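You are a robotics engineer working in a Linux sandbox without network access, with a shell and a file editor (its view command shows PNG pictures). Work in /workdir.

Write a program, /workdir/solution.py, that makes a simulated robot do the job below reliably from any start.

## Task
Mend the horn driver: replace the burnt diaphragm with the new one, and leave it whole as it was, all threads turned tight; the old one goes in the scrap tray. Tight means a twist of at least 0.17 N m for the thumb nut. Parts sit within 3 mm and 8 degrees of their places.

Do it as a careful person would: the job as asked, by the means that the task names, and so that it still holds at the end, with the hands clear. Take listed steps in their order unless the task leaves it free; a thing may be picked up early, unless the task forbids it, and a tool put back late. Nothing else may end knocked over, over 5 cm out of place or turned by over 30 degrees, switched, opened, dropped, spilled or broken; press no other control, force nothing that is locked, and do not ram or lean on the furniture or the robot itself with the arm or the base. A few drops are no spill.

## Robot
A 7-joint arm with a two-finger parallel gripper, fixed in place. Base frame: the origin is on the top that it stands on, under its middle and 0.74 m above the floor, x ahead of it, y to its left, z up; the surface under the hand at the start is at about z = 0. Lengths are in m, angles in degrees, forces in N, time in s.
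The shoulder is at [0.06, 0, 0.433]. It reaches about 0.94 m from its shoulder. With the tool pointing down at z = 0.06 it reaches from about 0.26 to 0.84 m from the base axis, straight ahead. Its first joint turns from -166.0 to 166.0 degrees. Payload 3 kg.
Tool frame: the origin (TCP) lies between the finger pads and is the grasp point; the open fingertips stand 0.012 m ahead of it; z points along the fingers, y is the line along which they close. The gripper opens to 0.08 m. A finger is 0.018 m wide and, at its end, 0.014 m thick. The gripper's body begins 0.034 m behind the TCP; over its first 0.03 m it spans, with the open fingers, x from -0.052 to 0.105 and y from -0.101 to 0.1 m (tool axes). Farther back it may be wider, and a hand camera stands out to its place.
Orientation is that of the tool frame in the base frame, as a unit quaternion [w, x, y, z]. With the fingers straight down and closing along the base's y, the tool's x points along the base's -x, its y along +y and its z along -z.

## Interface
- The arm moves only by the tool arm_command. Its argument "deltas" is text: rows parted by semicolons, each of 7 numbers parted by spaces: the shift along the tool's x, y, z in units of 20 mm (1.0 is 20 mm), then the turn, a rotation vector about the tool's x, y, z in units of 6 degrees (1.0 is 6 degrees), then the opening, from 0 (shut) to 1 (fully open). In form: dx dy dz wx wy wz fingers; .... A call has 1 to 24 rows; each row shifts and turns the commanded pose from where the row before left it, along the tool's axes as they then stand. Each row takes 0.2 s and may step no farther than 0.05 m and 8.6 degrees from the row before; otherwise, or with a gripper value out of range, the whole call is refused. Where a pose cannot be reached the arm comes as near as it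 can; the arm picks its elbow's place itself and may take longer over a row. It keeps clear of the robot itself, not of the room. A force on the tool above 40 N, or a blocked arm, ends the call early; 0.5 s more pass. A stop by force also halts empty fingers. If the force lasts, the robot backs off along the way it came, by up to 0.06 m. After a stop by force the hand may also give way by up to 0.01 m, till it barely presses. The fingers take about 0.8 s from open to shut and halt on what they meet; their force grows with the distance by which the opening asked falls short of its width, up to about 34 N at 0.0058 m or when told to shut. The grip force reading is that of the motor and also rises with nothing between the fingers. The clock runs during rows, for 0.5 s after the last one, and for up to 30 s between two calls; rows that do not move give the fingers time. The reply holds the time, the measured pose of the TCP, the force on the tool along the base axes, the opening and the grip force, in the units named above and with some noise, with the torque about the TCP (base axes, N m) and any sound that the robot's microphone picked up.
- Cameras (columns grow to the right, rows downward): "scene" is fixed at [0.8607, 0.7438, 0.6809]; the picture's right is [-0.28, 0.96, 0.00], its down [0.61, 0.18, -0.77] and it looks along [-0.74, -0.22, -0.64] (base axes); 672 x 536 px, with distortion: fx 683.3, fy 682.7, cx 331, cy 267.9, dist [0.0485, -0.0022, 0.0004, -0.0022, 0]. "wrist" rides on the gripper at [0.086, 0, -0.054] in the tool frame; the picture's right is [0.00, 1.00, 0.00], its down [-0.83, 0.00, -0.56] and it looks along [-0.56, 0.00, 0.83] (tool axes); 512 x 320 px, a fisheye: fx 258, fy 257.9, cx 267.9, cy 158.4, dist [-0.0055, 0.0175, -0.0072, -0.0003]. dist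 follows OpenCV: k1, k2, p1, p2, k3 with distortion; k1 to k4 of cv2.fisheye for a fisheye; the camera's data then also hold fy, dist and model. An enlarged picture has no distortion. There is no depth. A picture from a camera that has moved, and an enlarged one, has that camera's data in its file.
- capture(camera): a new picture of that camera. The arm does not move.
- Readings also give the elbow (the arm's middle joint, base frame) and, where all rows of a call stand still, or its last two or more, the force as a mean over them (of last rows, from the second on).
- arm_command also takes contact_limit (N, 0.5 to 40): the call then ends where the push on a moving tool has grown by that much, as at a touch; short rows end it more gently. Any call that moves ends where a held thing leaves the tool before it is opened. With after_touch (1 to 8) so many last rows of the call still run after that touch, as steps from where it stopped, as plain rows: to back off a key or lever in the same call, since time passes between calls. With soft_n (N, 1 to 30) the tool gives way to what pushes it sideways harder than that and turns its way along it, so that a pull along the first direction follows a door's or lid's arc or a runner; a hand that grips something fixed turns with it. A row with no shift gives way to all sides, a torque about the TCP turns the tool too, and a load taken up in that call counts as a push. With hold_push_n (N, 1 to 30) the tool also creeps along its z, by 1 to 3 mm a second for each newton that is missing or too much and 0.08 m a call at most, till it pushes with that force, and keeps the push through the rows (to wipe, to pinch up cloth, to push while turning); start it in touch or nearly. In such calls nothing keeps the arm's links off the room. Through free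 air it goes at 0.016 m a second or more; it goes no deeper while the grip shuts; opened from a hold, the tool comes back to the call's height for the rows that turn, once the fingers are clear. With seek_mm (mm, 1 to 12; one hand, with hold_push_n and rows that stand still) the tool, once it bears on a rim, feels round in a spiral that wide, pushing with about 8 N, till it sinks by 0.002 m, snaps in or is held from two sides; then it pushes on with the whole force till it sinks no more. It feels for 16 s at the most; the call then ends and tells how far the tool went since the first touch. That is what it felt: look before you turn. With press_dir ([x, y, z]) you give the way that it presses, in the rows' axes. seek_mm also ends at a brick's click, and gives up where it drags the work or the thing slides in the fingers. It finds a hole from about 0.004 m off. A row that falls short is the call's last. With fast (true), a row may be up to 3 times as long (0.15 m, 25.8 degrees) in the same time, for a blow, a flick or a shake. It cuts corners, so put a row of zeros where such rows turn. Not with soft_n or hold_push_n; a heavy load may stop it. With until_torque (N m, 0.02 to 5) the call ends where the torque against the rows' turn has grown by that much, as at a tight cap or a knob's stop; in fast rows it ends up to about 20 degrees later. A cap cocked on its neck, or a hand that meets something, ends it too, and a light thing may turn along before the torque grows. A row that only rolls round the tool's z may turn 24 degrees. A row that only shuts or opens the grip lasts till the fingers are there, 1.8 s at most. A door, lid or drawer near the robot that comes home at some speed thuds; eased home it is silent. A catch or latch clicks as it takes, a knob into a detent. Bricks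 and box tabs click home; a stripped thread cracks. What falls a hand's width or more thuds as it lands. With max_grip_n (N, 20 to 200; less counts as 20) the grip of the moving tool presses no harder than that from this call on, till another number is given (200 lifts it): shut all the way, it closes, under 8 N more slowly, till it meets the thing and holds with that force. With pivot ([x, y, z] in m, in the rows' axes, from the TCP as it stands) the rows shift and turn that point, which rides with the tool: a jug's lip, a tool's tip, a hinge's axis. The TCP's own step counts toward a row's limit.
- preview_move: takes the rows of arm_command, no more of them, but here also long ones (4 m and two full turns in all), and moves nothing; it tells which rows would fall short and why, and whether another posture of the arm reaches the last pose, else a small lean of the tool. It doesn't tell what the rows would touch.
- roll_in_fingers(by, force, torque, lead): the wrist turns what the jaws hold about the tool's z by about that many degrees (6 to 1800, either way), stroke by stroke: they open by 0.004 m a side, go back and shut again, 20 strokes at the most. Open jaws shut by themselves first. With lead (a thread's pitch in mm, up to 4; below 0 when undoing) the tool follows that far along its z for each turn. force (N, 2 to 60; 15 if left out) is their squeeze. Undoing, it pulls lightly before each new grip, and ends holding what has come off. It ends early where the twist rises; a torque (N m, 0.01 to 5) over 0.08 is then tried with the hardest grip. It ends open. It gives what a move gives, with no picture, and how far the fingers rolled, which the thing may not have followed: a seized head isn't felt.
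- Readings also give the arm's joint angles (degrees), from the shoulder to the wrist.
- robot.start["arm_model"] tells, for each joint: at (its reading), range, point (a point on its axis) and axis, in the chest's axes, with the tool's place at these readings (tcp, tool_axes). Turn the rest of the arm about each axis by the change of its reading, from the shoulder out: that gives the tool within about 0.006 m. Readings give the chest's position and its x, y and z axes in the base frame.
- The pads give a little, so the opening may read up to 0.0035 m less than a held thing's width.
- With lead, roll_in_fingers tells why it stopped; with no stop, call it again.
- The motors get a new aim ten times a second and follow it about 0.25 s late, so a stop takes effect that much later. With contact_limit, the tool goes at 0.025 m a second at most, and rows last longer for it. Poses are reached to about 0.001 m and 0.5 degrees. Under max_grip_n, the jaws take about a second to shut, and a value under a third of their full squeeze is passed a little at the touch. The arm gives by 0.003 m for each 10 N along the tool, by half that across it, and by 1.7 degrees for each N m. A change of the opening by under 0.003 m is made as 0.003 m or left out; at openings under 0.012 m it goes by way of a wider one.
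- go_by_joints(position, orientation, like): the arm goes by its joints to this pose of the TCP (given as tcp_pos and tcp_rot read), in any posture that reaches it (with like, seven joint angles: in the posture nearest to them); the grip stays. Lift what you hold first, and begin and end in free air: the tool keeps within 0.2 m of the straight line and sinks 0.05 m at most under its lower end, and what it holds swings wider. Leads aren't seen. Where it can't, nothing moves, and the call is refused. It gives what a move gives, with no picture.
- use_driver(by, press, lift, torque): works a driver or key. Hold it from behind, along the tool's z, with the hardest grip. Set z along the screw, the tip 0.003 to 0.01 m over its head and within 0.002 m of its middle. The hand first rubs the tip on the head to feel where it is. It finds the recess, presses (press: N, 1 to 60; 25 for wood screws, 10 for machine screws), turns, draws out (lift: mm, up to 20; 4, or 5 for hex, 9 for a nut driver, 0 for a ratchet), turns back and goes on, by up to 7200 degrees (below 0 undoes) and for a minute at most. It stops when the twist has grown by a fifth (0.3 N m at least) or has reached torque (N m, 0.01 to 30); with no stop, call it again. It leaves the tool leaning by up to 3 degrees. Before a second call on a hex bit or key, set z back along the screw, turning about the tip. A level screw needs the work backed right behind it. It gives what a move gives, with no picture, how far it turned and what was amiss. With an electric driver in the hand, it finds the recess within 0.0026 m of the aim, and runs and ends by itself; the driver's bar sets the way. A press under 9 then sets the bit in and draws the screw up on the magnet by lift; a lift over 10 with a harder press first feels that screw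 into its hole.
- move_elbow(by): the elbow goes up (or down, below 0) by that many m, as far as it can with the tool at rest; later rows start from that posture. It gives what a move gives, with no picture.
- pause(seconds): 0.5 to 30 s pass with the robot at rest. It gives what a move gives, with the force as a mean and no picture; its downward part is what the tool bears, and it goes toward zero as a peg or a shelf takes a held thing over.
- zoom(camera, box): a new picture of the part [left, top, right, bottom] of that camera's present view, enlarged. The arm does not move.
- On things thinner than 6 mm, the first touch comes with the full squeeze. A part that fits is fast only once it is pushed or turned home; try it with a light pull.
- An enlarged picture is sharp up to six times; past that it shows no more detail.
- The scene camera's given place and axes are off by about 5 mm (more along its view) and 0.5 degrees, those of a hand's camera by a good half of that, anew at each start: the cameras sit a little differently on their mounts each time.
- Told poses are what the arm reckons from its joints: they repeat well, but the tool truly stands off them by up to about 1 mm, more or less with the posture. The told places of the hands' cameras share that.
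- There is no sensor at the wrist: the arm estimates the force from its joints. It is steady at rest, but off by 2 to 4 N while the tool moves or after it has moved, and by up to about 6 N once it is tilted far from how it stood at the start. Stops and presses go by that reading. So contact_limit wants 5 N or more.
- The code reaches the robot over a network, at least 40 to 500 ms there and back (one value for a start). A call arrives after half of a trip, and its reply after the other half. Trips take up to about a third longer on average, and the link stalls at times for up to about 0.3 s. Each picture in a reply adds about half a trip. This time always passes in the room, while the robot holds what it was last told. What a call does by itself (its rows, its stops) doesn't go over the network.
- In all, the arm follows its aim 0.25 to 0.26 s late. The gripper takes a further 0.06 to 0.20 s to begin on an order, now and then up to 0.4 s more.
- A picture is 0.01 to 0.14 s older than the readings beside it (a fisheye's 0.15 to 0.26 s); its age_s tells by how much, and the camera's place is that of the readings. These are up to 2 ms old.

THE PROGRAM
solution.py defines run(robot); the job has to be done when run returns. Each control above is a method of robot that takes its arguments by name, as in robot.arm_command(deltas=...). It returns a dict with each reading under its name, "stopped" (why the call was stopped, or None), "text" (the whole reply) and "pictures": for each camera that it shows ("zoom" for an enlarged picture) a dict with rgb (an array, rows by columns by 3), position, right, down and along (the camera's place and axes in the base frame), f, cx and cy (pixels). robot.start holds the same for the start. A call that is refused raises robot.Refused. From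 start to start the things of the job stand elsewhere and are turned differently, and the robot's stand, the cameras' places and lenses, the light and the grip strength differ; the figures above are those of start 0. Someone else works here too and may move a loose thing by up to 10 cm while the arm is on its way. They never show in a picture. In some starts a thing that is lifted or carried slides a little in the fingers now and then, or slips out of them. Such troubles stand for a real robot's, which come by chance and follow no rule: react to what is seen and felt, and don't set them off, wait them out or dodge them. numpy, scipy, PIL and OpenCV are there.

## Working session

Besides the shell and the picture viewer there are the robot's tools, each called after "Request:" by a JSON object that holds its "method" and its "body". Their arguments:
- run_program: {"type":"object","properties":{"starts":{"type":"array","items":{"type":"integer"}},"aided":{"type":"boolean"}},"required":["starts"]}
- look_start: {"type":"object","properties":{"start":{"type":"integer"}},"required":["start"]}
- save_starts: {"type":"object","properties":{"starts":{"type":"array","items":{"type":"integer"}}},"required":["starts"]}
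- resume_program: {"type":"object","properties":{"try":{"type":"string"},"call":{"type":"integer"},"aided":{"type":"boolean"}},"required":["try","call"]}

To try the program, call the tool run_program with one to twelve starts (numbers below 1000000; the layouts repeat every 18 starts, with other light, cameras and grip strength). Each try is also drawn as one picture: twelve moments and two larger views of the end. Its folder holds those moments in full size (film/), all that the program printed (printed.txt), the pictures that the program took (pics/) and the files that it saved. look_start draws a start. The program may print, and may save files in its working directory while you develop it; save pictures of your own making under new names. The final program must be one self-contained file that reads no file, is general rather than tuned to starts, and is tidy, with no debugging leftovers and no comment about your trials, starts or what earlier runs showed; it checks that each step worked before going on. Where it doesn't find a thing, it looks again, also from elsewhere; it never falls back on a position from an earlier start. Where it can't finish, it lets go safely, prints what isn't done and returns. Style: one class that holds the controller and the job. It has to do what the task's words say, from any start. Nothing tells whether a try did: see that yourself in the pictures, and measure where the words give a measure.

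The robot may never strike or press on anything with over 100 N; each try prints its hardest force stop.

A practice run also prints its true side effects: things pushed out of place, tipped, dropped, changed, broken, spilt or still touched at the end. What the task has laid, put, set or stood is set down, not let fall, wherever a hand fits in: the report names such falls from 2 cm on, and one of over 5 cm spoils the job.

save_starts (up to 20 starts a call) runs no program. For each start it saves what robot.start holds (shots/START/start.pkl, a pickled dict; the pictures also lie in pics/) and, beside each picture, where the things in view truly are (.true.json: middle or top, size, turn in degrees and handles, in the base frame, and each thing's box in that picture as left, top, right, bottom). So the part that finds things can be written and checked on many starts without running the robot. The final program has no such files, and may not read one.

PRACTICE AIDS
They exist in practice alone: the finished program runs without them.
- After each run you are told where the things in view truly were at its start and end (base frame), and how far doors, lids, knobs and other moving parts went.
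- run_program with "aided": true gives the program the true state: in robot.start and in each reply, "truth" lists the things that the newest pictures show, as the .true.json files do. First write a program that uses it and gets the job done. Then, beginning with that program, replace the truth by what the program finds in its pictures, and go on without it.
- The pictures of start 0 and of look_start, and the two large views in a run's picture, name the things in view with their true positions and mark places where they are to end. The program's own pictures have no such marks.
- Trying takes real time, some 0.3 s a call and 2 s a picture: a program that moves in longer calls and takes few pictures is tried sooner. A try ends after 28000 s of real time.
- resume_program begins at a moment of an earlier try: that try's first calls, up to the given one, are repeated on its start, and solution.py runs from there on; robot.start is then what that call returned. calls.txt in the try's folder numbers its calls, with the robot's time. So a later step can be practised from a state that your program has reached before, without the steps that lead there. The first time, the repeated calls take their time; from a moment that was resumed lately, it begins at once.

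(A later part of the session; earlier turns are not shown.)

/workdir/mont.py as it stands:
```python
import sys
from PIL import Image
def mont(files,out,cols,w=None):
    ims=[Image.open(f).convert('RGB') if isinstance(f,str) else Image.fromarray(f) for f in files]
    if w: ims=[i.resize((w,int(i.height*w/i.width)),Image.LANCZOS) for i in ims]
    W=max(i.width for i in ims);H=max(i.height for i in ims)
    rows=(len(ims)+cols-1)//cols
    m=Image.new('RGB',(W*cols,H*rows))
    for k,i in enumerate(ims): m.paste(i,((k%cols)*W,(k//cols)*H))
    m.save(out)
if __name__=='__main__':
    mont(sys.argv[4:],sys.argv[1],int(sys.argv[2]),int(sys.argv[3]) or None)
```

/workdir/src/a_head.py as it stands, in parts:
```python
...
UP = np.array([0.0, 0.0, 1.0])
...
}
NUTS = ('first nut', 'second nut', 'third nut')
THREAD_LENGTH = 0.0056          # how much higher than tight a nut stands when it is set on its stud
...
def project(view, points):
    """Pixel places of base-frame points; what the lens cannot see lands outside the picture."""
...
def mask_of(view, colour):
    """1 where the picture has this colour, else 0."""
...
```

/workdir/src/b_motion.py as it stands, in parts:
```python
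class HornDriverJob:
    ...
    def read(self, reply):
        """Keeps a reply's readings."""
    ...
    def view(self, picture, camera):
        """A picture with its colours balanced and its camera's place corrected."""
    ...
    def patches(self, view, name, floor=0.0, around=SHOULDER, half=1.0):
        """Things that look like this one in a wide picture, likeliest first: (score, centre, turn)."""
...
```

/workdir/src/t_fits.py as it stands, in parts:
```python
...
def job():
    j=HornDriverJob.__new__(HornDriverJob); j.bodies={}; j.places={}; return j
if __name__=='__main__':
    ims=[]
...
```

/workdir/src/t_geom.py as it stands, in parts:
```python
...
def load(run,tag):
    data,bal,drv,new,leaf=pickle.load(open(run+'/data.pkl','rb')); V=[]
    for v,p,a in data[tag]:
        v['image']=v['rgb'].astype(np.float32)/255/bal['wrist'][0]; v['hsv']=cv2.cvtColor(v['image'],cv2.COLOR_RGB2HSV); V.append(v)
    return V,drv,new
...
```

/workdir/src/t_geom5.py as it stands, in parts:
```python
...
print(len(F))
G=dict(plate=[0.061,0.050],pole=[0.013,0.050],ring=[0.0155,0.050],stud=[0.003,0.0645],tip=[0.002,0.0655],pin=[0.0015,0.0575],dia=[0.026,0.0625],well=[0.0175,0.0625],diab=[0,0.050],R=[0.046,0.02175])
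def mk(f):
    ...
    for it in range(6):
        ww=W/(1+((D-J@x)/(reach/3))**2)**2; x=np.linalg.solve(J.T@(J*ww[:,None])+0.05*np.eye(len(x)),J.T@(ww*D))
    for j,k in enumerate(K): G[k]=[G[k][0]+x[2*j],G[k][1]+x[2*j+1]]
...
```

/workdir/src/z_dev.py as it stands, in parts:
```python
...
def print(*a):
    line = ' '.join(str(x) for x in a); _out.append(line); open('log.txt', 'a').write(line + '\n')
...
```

View /workdir/v/a.png

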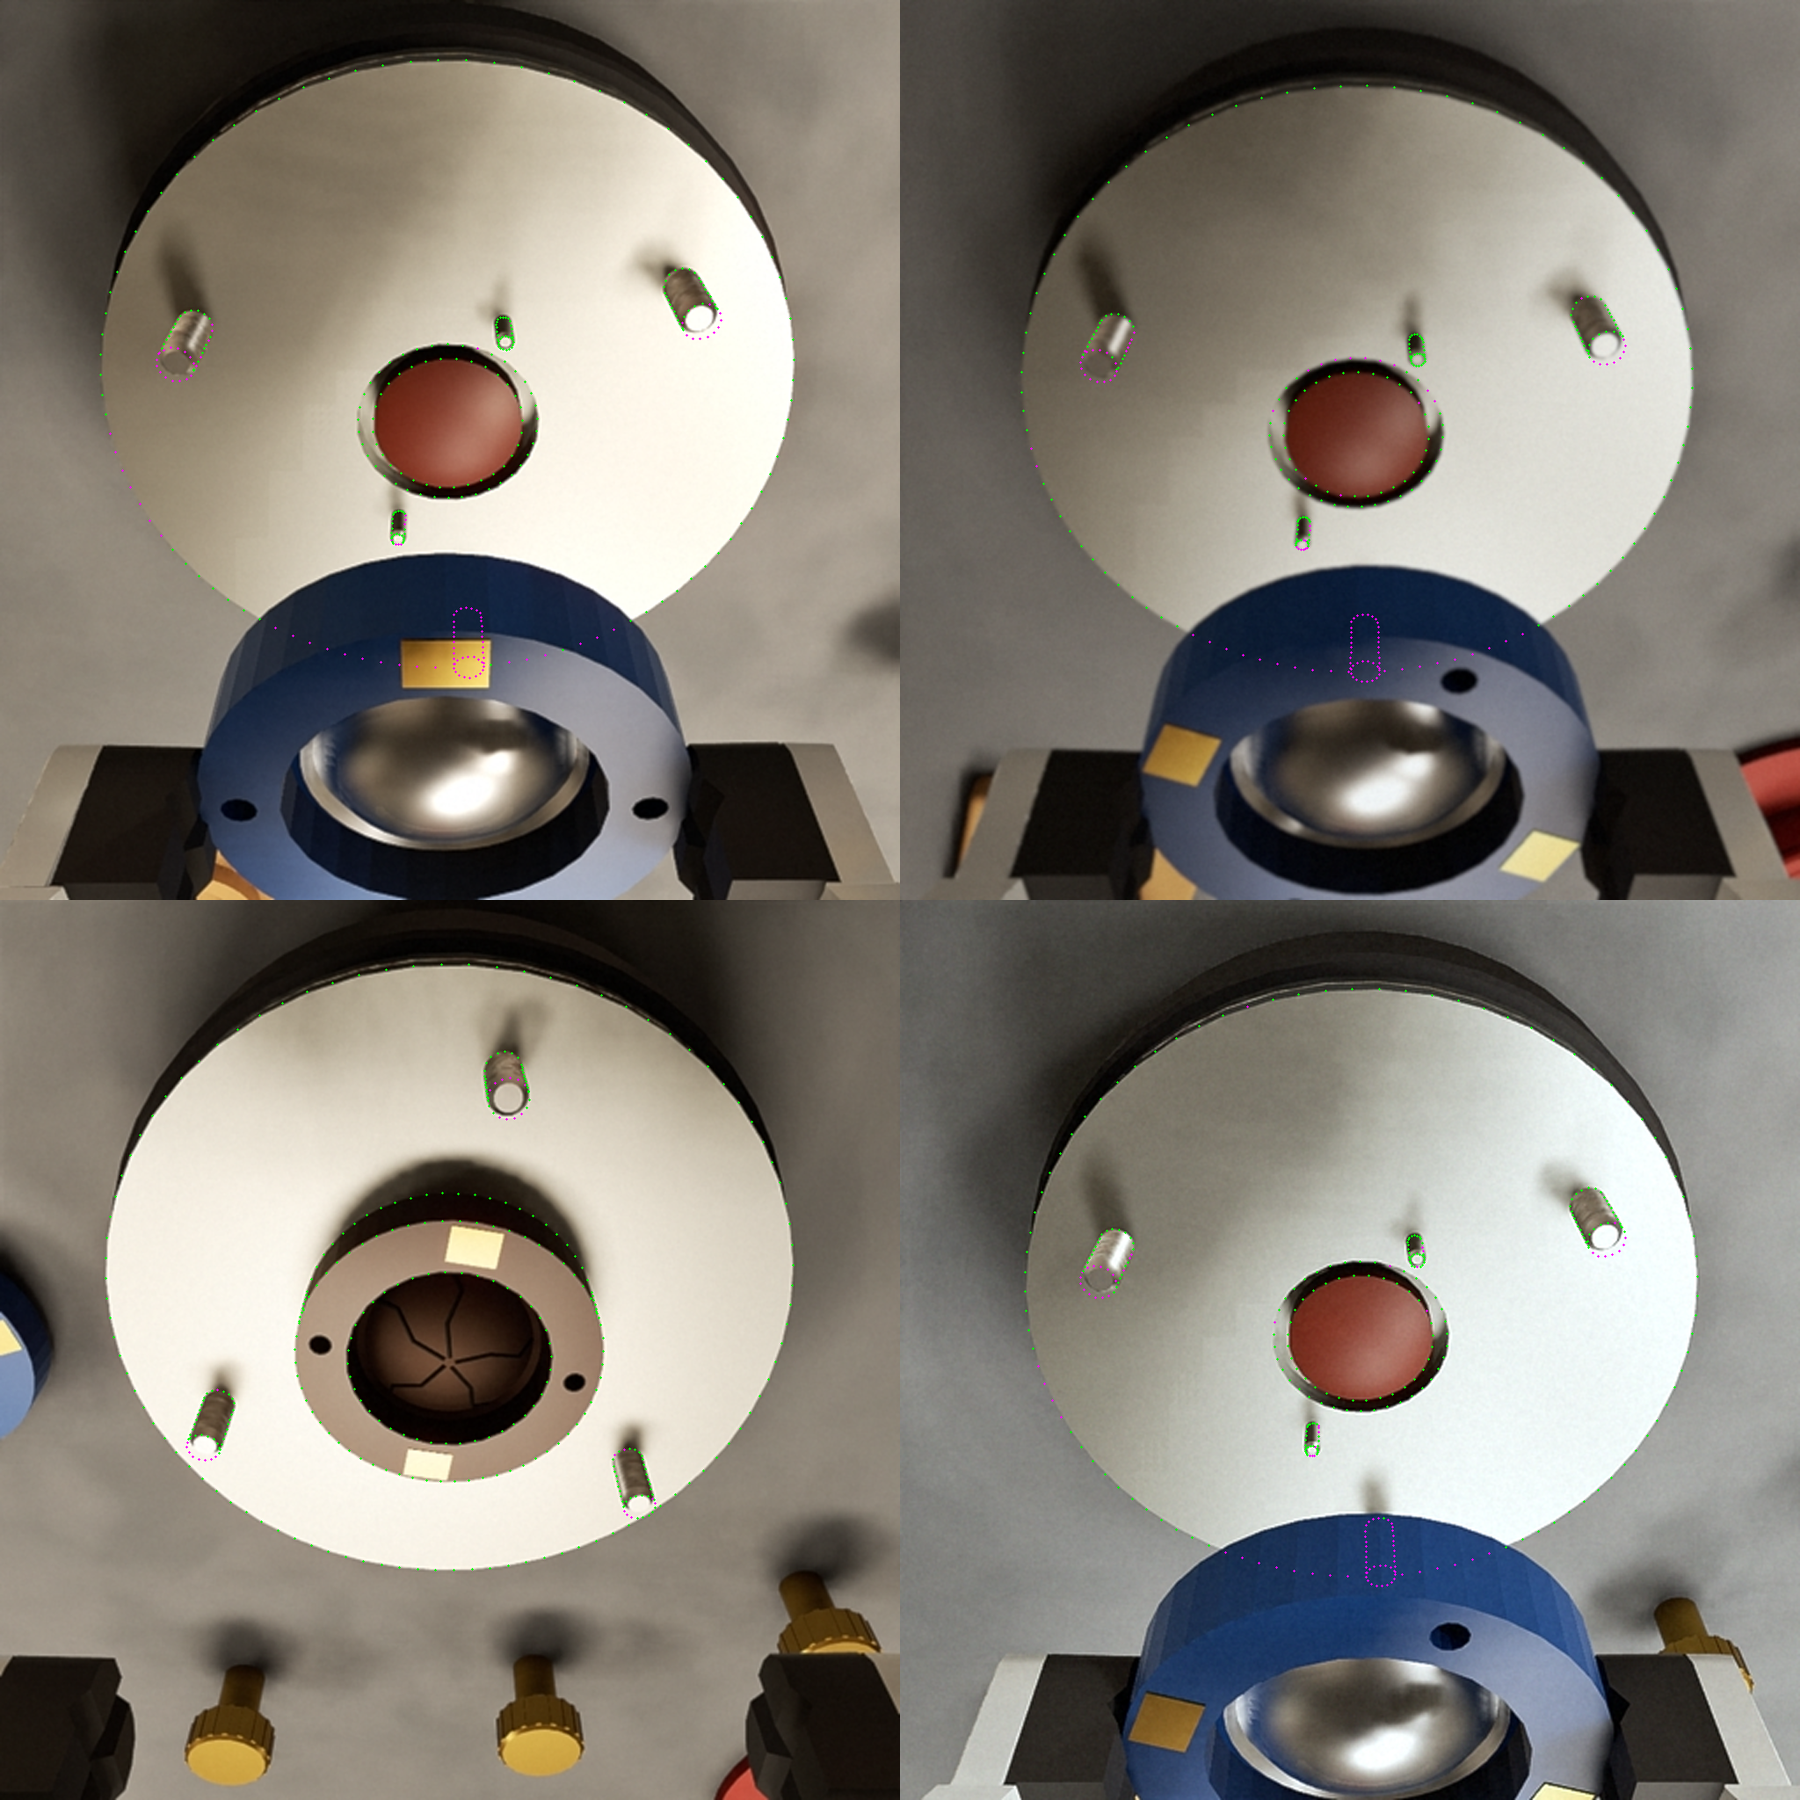

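```bash
cd /workdir && sed -i "s/x=np.linalg.solve(J.T@(J\*ww\[:,None\])+0.05\*np.eye(len(x)),J.T@(ww\*D))/pr=np.full(len(x),0.05); pr[2*K.index('R')]=1e6; x=np.linalg.solve(J.T@(J*ww[:,None])+np.diag(pr),J.T@(ww*D))/; s/stud=\[0.003,0.0645\],tip=\[0.002,0.0655\]/stud=[0.003,0.064],tip=[0.002,0.065]/; s/plate=\[0.061,0.050\],pole=\[0.013,0.050\],ring=\[0.0155,0.050\]/plate=[0.060,0.052],pole=[0.013,0.052],ring=[0.0158,0.052]/; s/pin=\[0.0015,0.0575\],dia=\[0.026,0.0625\]/pin=[0.0012,0.059],dia=[0.026,0.063]/" src/t_geom5.py && python3 src/t_geom5.py | head -10; python3 src/t_fits.py 3 640 021_start1:228,126,272,307,180 021_start2:282,292,343
```

```text
30
{'plate': [60.08, 52.43], 'pole': [13.29, 52.27], 'ring': [15.86, 52.07], 'stud': [2.88, 63.83], 'tip': [2.09, 65.24], 'pin': [1.21, 59.6], 'dia': [25.93, 63.23], 'well': [17.14, 62.5], 'diab': [0.0, 50.0], 'R': [46.0, 21.75]}
plate sup 0.84 mad 0.08
pin sup 0.82 mad 0.13
well sup 0.80 mad 0.12
dia sup 0.79 mad 0.10
pole sup 0.87 mad 0.09
stud sup 0.72 mad 0.09
tip sup 0.64 mad 0.08
ring sup 0.81 mad 0.11
held cover 126 runs/021_start1/pics/158_zoom.json (512, 512, 3)
loose new 180 runs/021_start1/pics/212_zoom.json (512, 512, 3)
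loose new 180 runs/021_start1/pics/215_zoom.json (512, 512, 3)
held new 228 runs/021_start1/pics/266_zoom.json (512, 512, 3)
held cover 272 runs/021_start1/pics/312_zoom.json (512, 512, 3)
held nut 307 runs/021_start1/pics/348_zoom.json (512, 512, 3)
held new 282 runs/021_start2/pics/322_zoom.json (512, 512, 3)
held new 292 runs/021_start2/pics/333_zoom.json (512, 512, 3)
held cover 343 runs/021_start2/pics/386_zoom.json (512, 512, 3)
```

View /workdir/v/a.png

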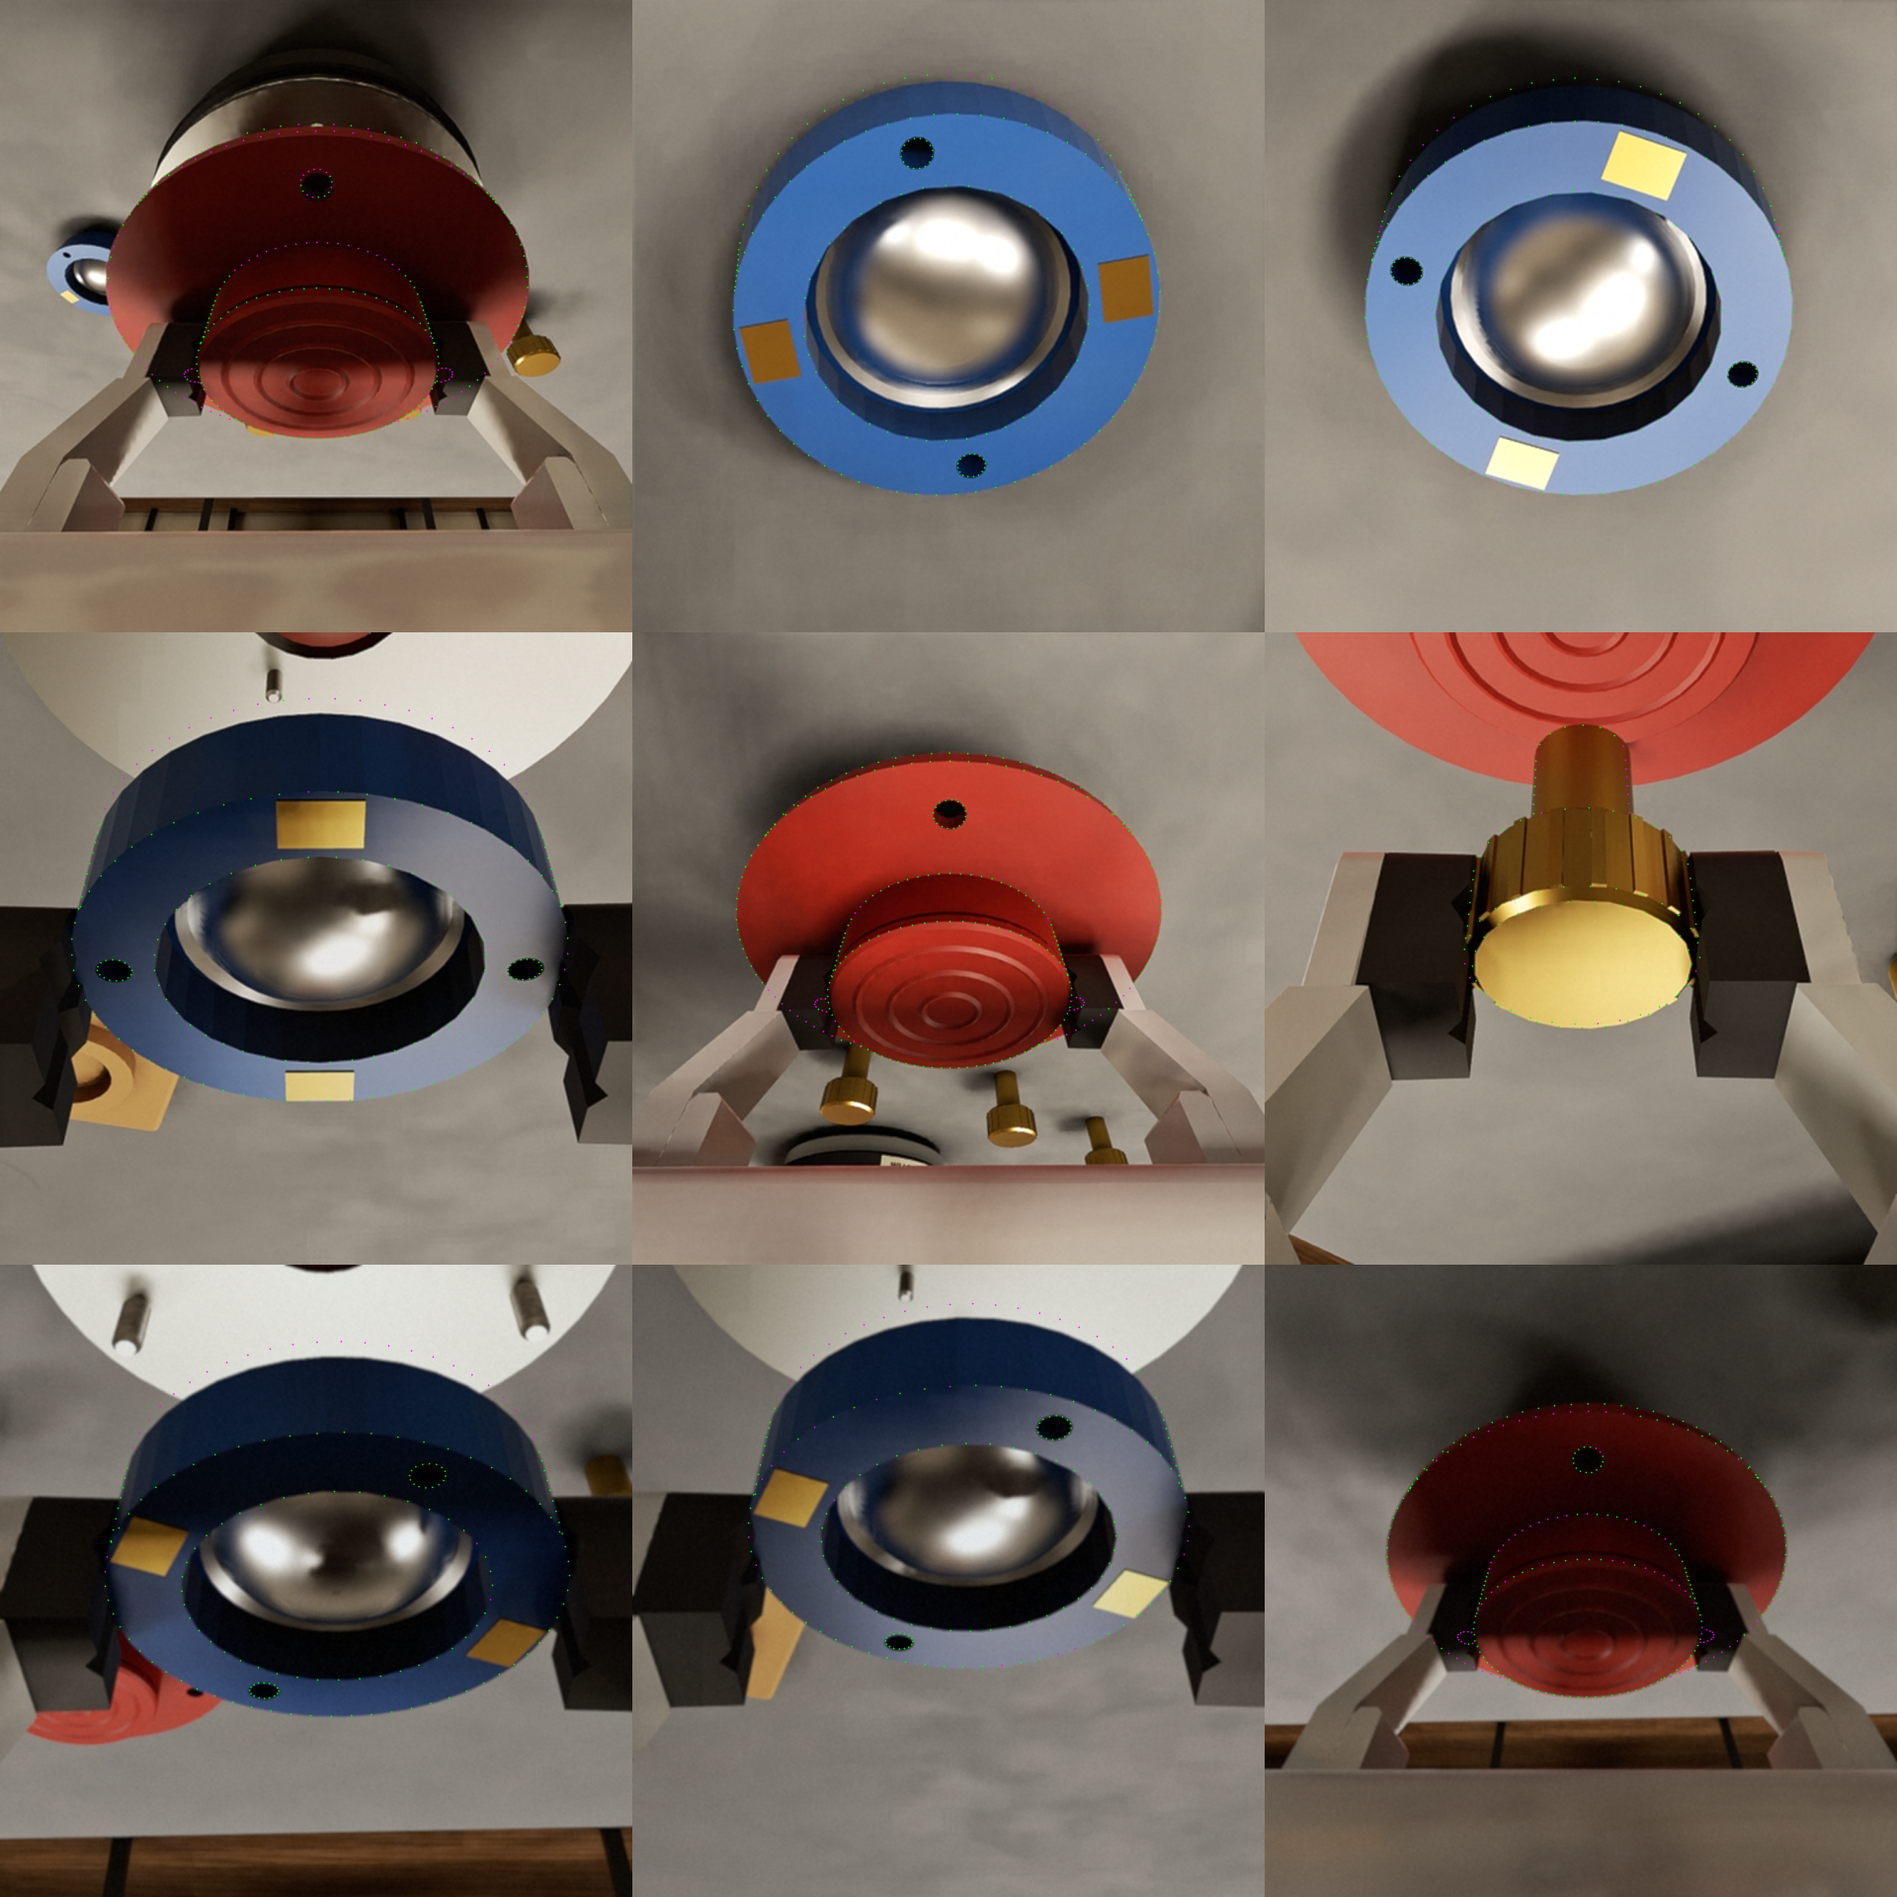

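```bash
cd /workdir && sed -n 370,386p runs/021_start2/calls.txt | tr '\n' ';'; P=runs/021_start2/pics; python3 mont.py v/a.png 2 800 $P/417_wrist.png $P/420_zoom.png; python3 - <<'E'
exec(open('src/t_fits.py').read().split("if __name__")[0])
S=pickle.load(open('runs/021_start2/state_370.pkl','rb'))
j=job(); j.__dict__.update(S)
p=json.load(open('runs/021_start2/pics/417_wrist.json')); p['rgb']=np.array(Image.open('runs/021_start2/pics/417_wrist.png').convert('RGB'))
j.mount_shift*=0; j.mount_turn=np.eye(3)
v=j.view(p,'wrist'); print(S['balance'])
near=j.places['first nut'][0]
print(j.patches(v,'first nut',0,near,0.2))
mont([np.uint8(mask_of(v,'brass')[...,None]*np.array([255]*3)),p['rgb']],'v/b.png',2)
u=project(v,near+0.005*UP).astype(int); print(v['hsv'][u[1]-6:u[1]+7:3,u[0]-6:u[0]+7:3].reshape(-1,3).T)
E
```

```text
370 622.4 s zoom;371 622.8 s preview_move;372 625.3 s arm_command;373 625.4 s capture;374 625.7 s preview_move;375 628.4 s arm_command;376 628.6 s zoom;377 628.8 s preview_move;378 632.9 s arm_command;379 633.0 s zoom;380 634.2 s preview_move;381 637.7 s arm_command;382 637.8 s zoom;383 638.1 s preview_move;384 642.2 s arm_command;385 642.3 s zoom;386 644.7 s preview_move;{'scene': (array([1.08, 1.  , 0.92], dtype=float32), np.float32(0.39215687)), 'wrist': (array([1.06, 1.01, 0.94], dtype=float32), np.float32(0.40784314))}
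[(np.float64(0.4249589203251118), array([ 0.28, -0.6 ,  0.02]), 93.81407499313354), (np.float64(0.31730900579666327), array([ 0.3 , -0.42,  0.02]), 101.30993270874023), (np.float64(0.3152918187346833), array([ 0.2 , -0.26,  0.02]), 107.6501235961914)]
[[131.75 133.81 126.96 121.77 112.94 138.98 129.7  128.62 126.96 112.94 141.79 137.02 126.48 127.52 113.9  133.23 123.48 132.7  121.64 117.49 118.39 112.94 111.99 107.55 109.34]
 [  0.06   0.05   0.06   0.05   0.06   0.06   0.05   0.05   0.05   0.06   0.06   0.06   0.06   0.05   0.06   0.05   0.05   0.05   0.06   0.06   0.05   0.06   0.06   0.06   0.06]
 [  0.92   0.92   0.92   0.92   0.92   0.92   0.94   0.93   0.92   0.92   0.93   0.93   0.93   0.92   0.93   0.92   0.93   0.92   0.92   0.92   0.93   0.92   0.91   0.91   0.92]]
```

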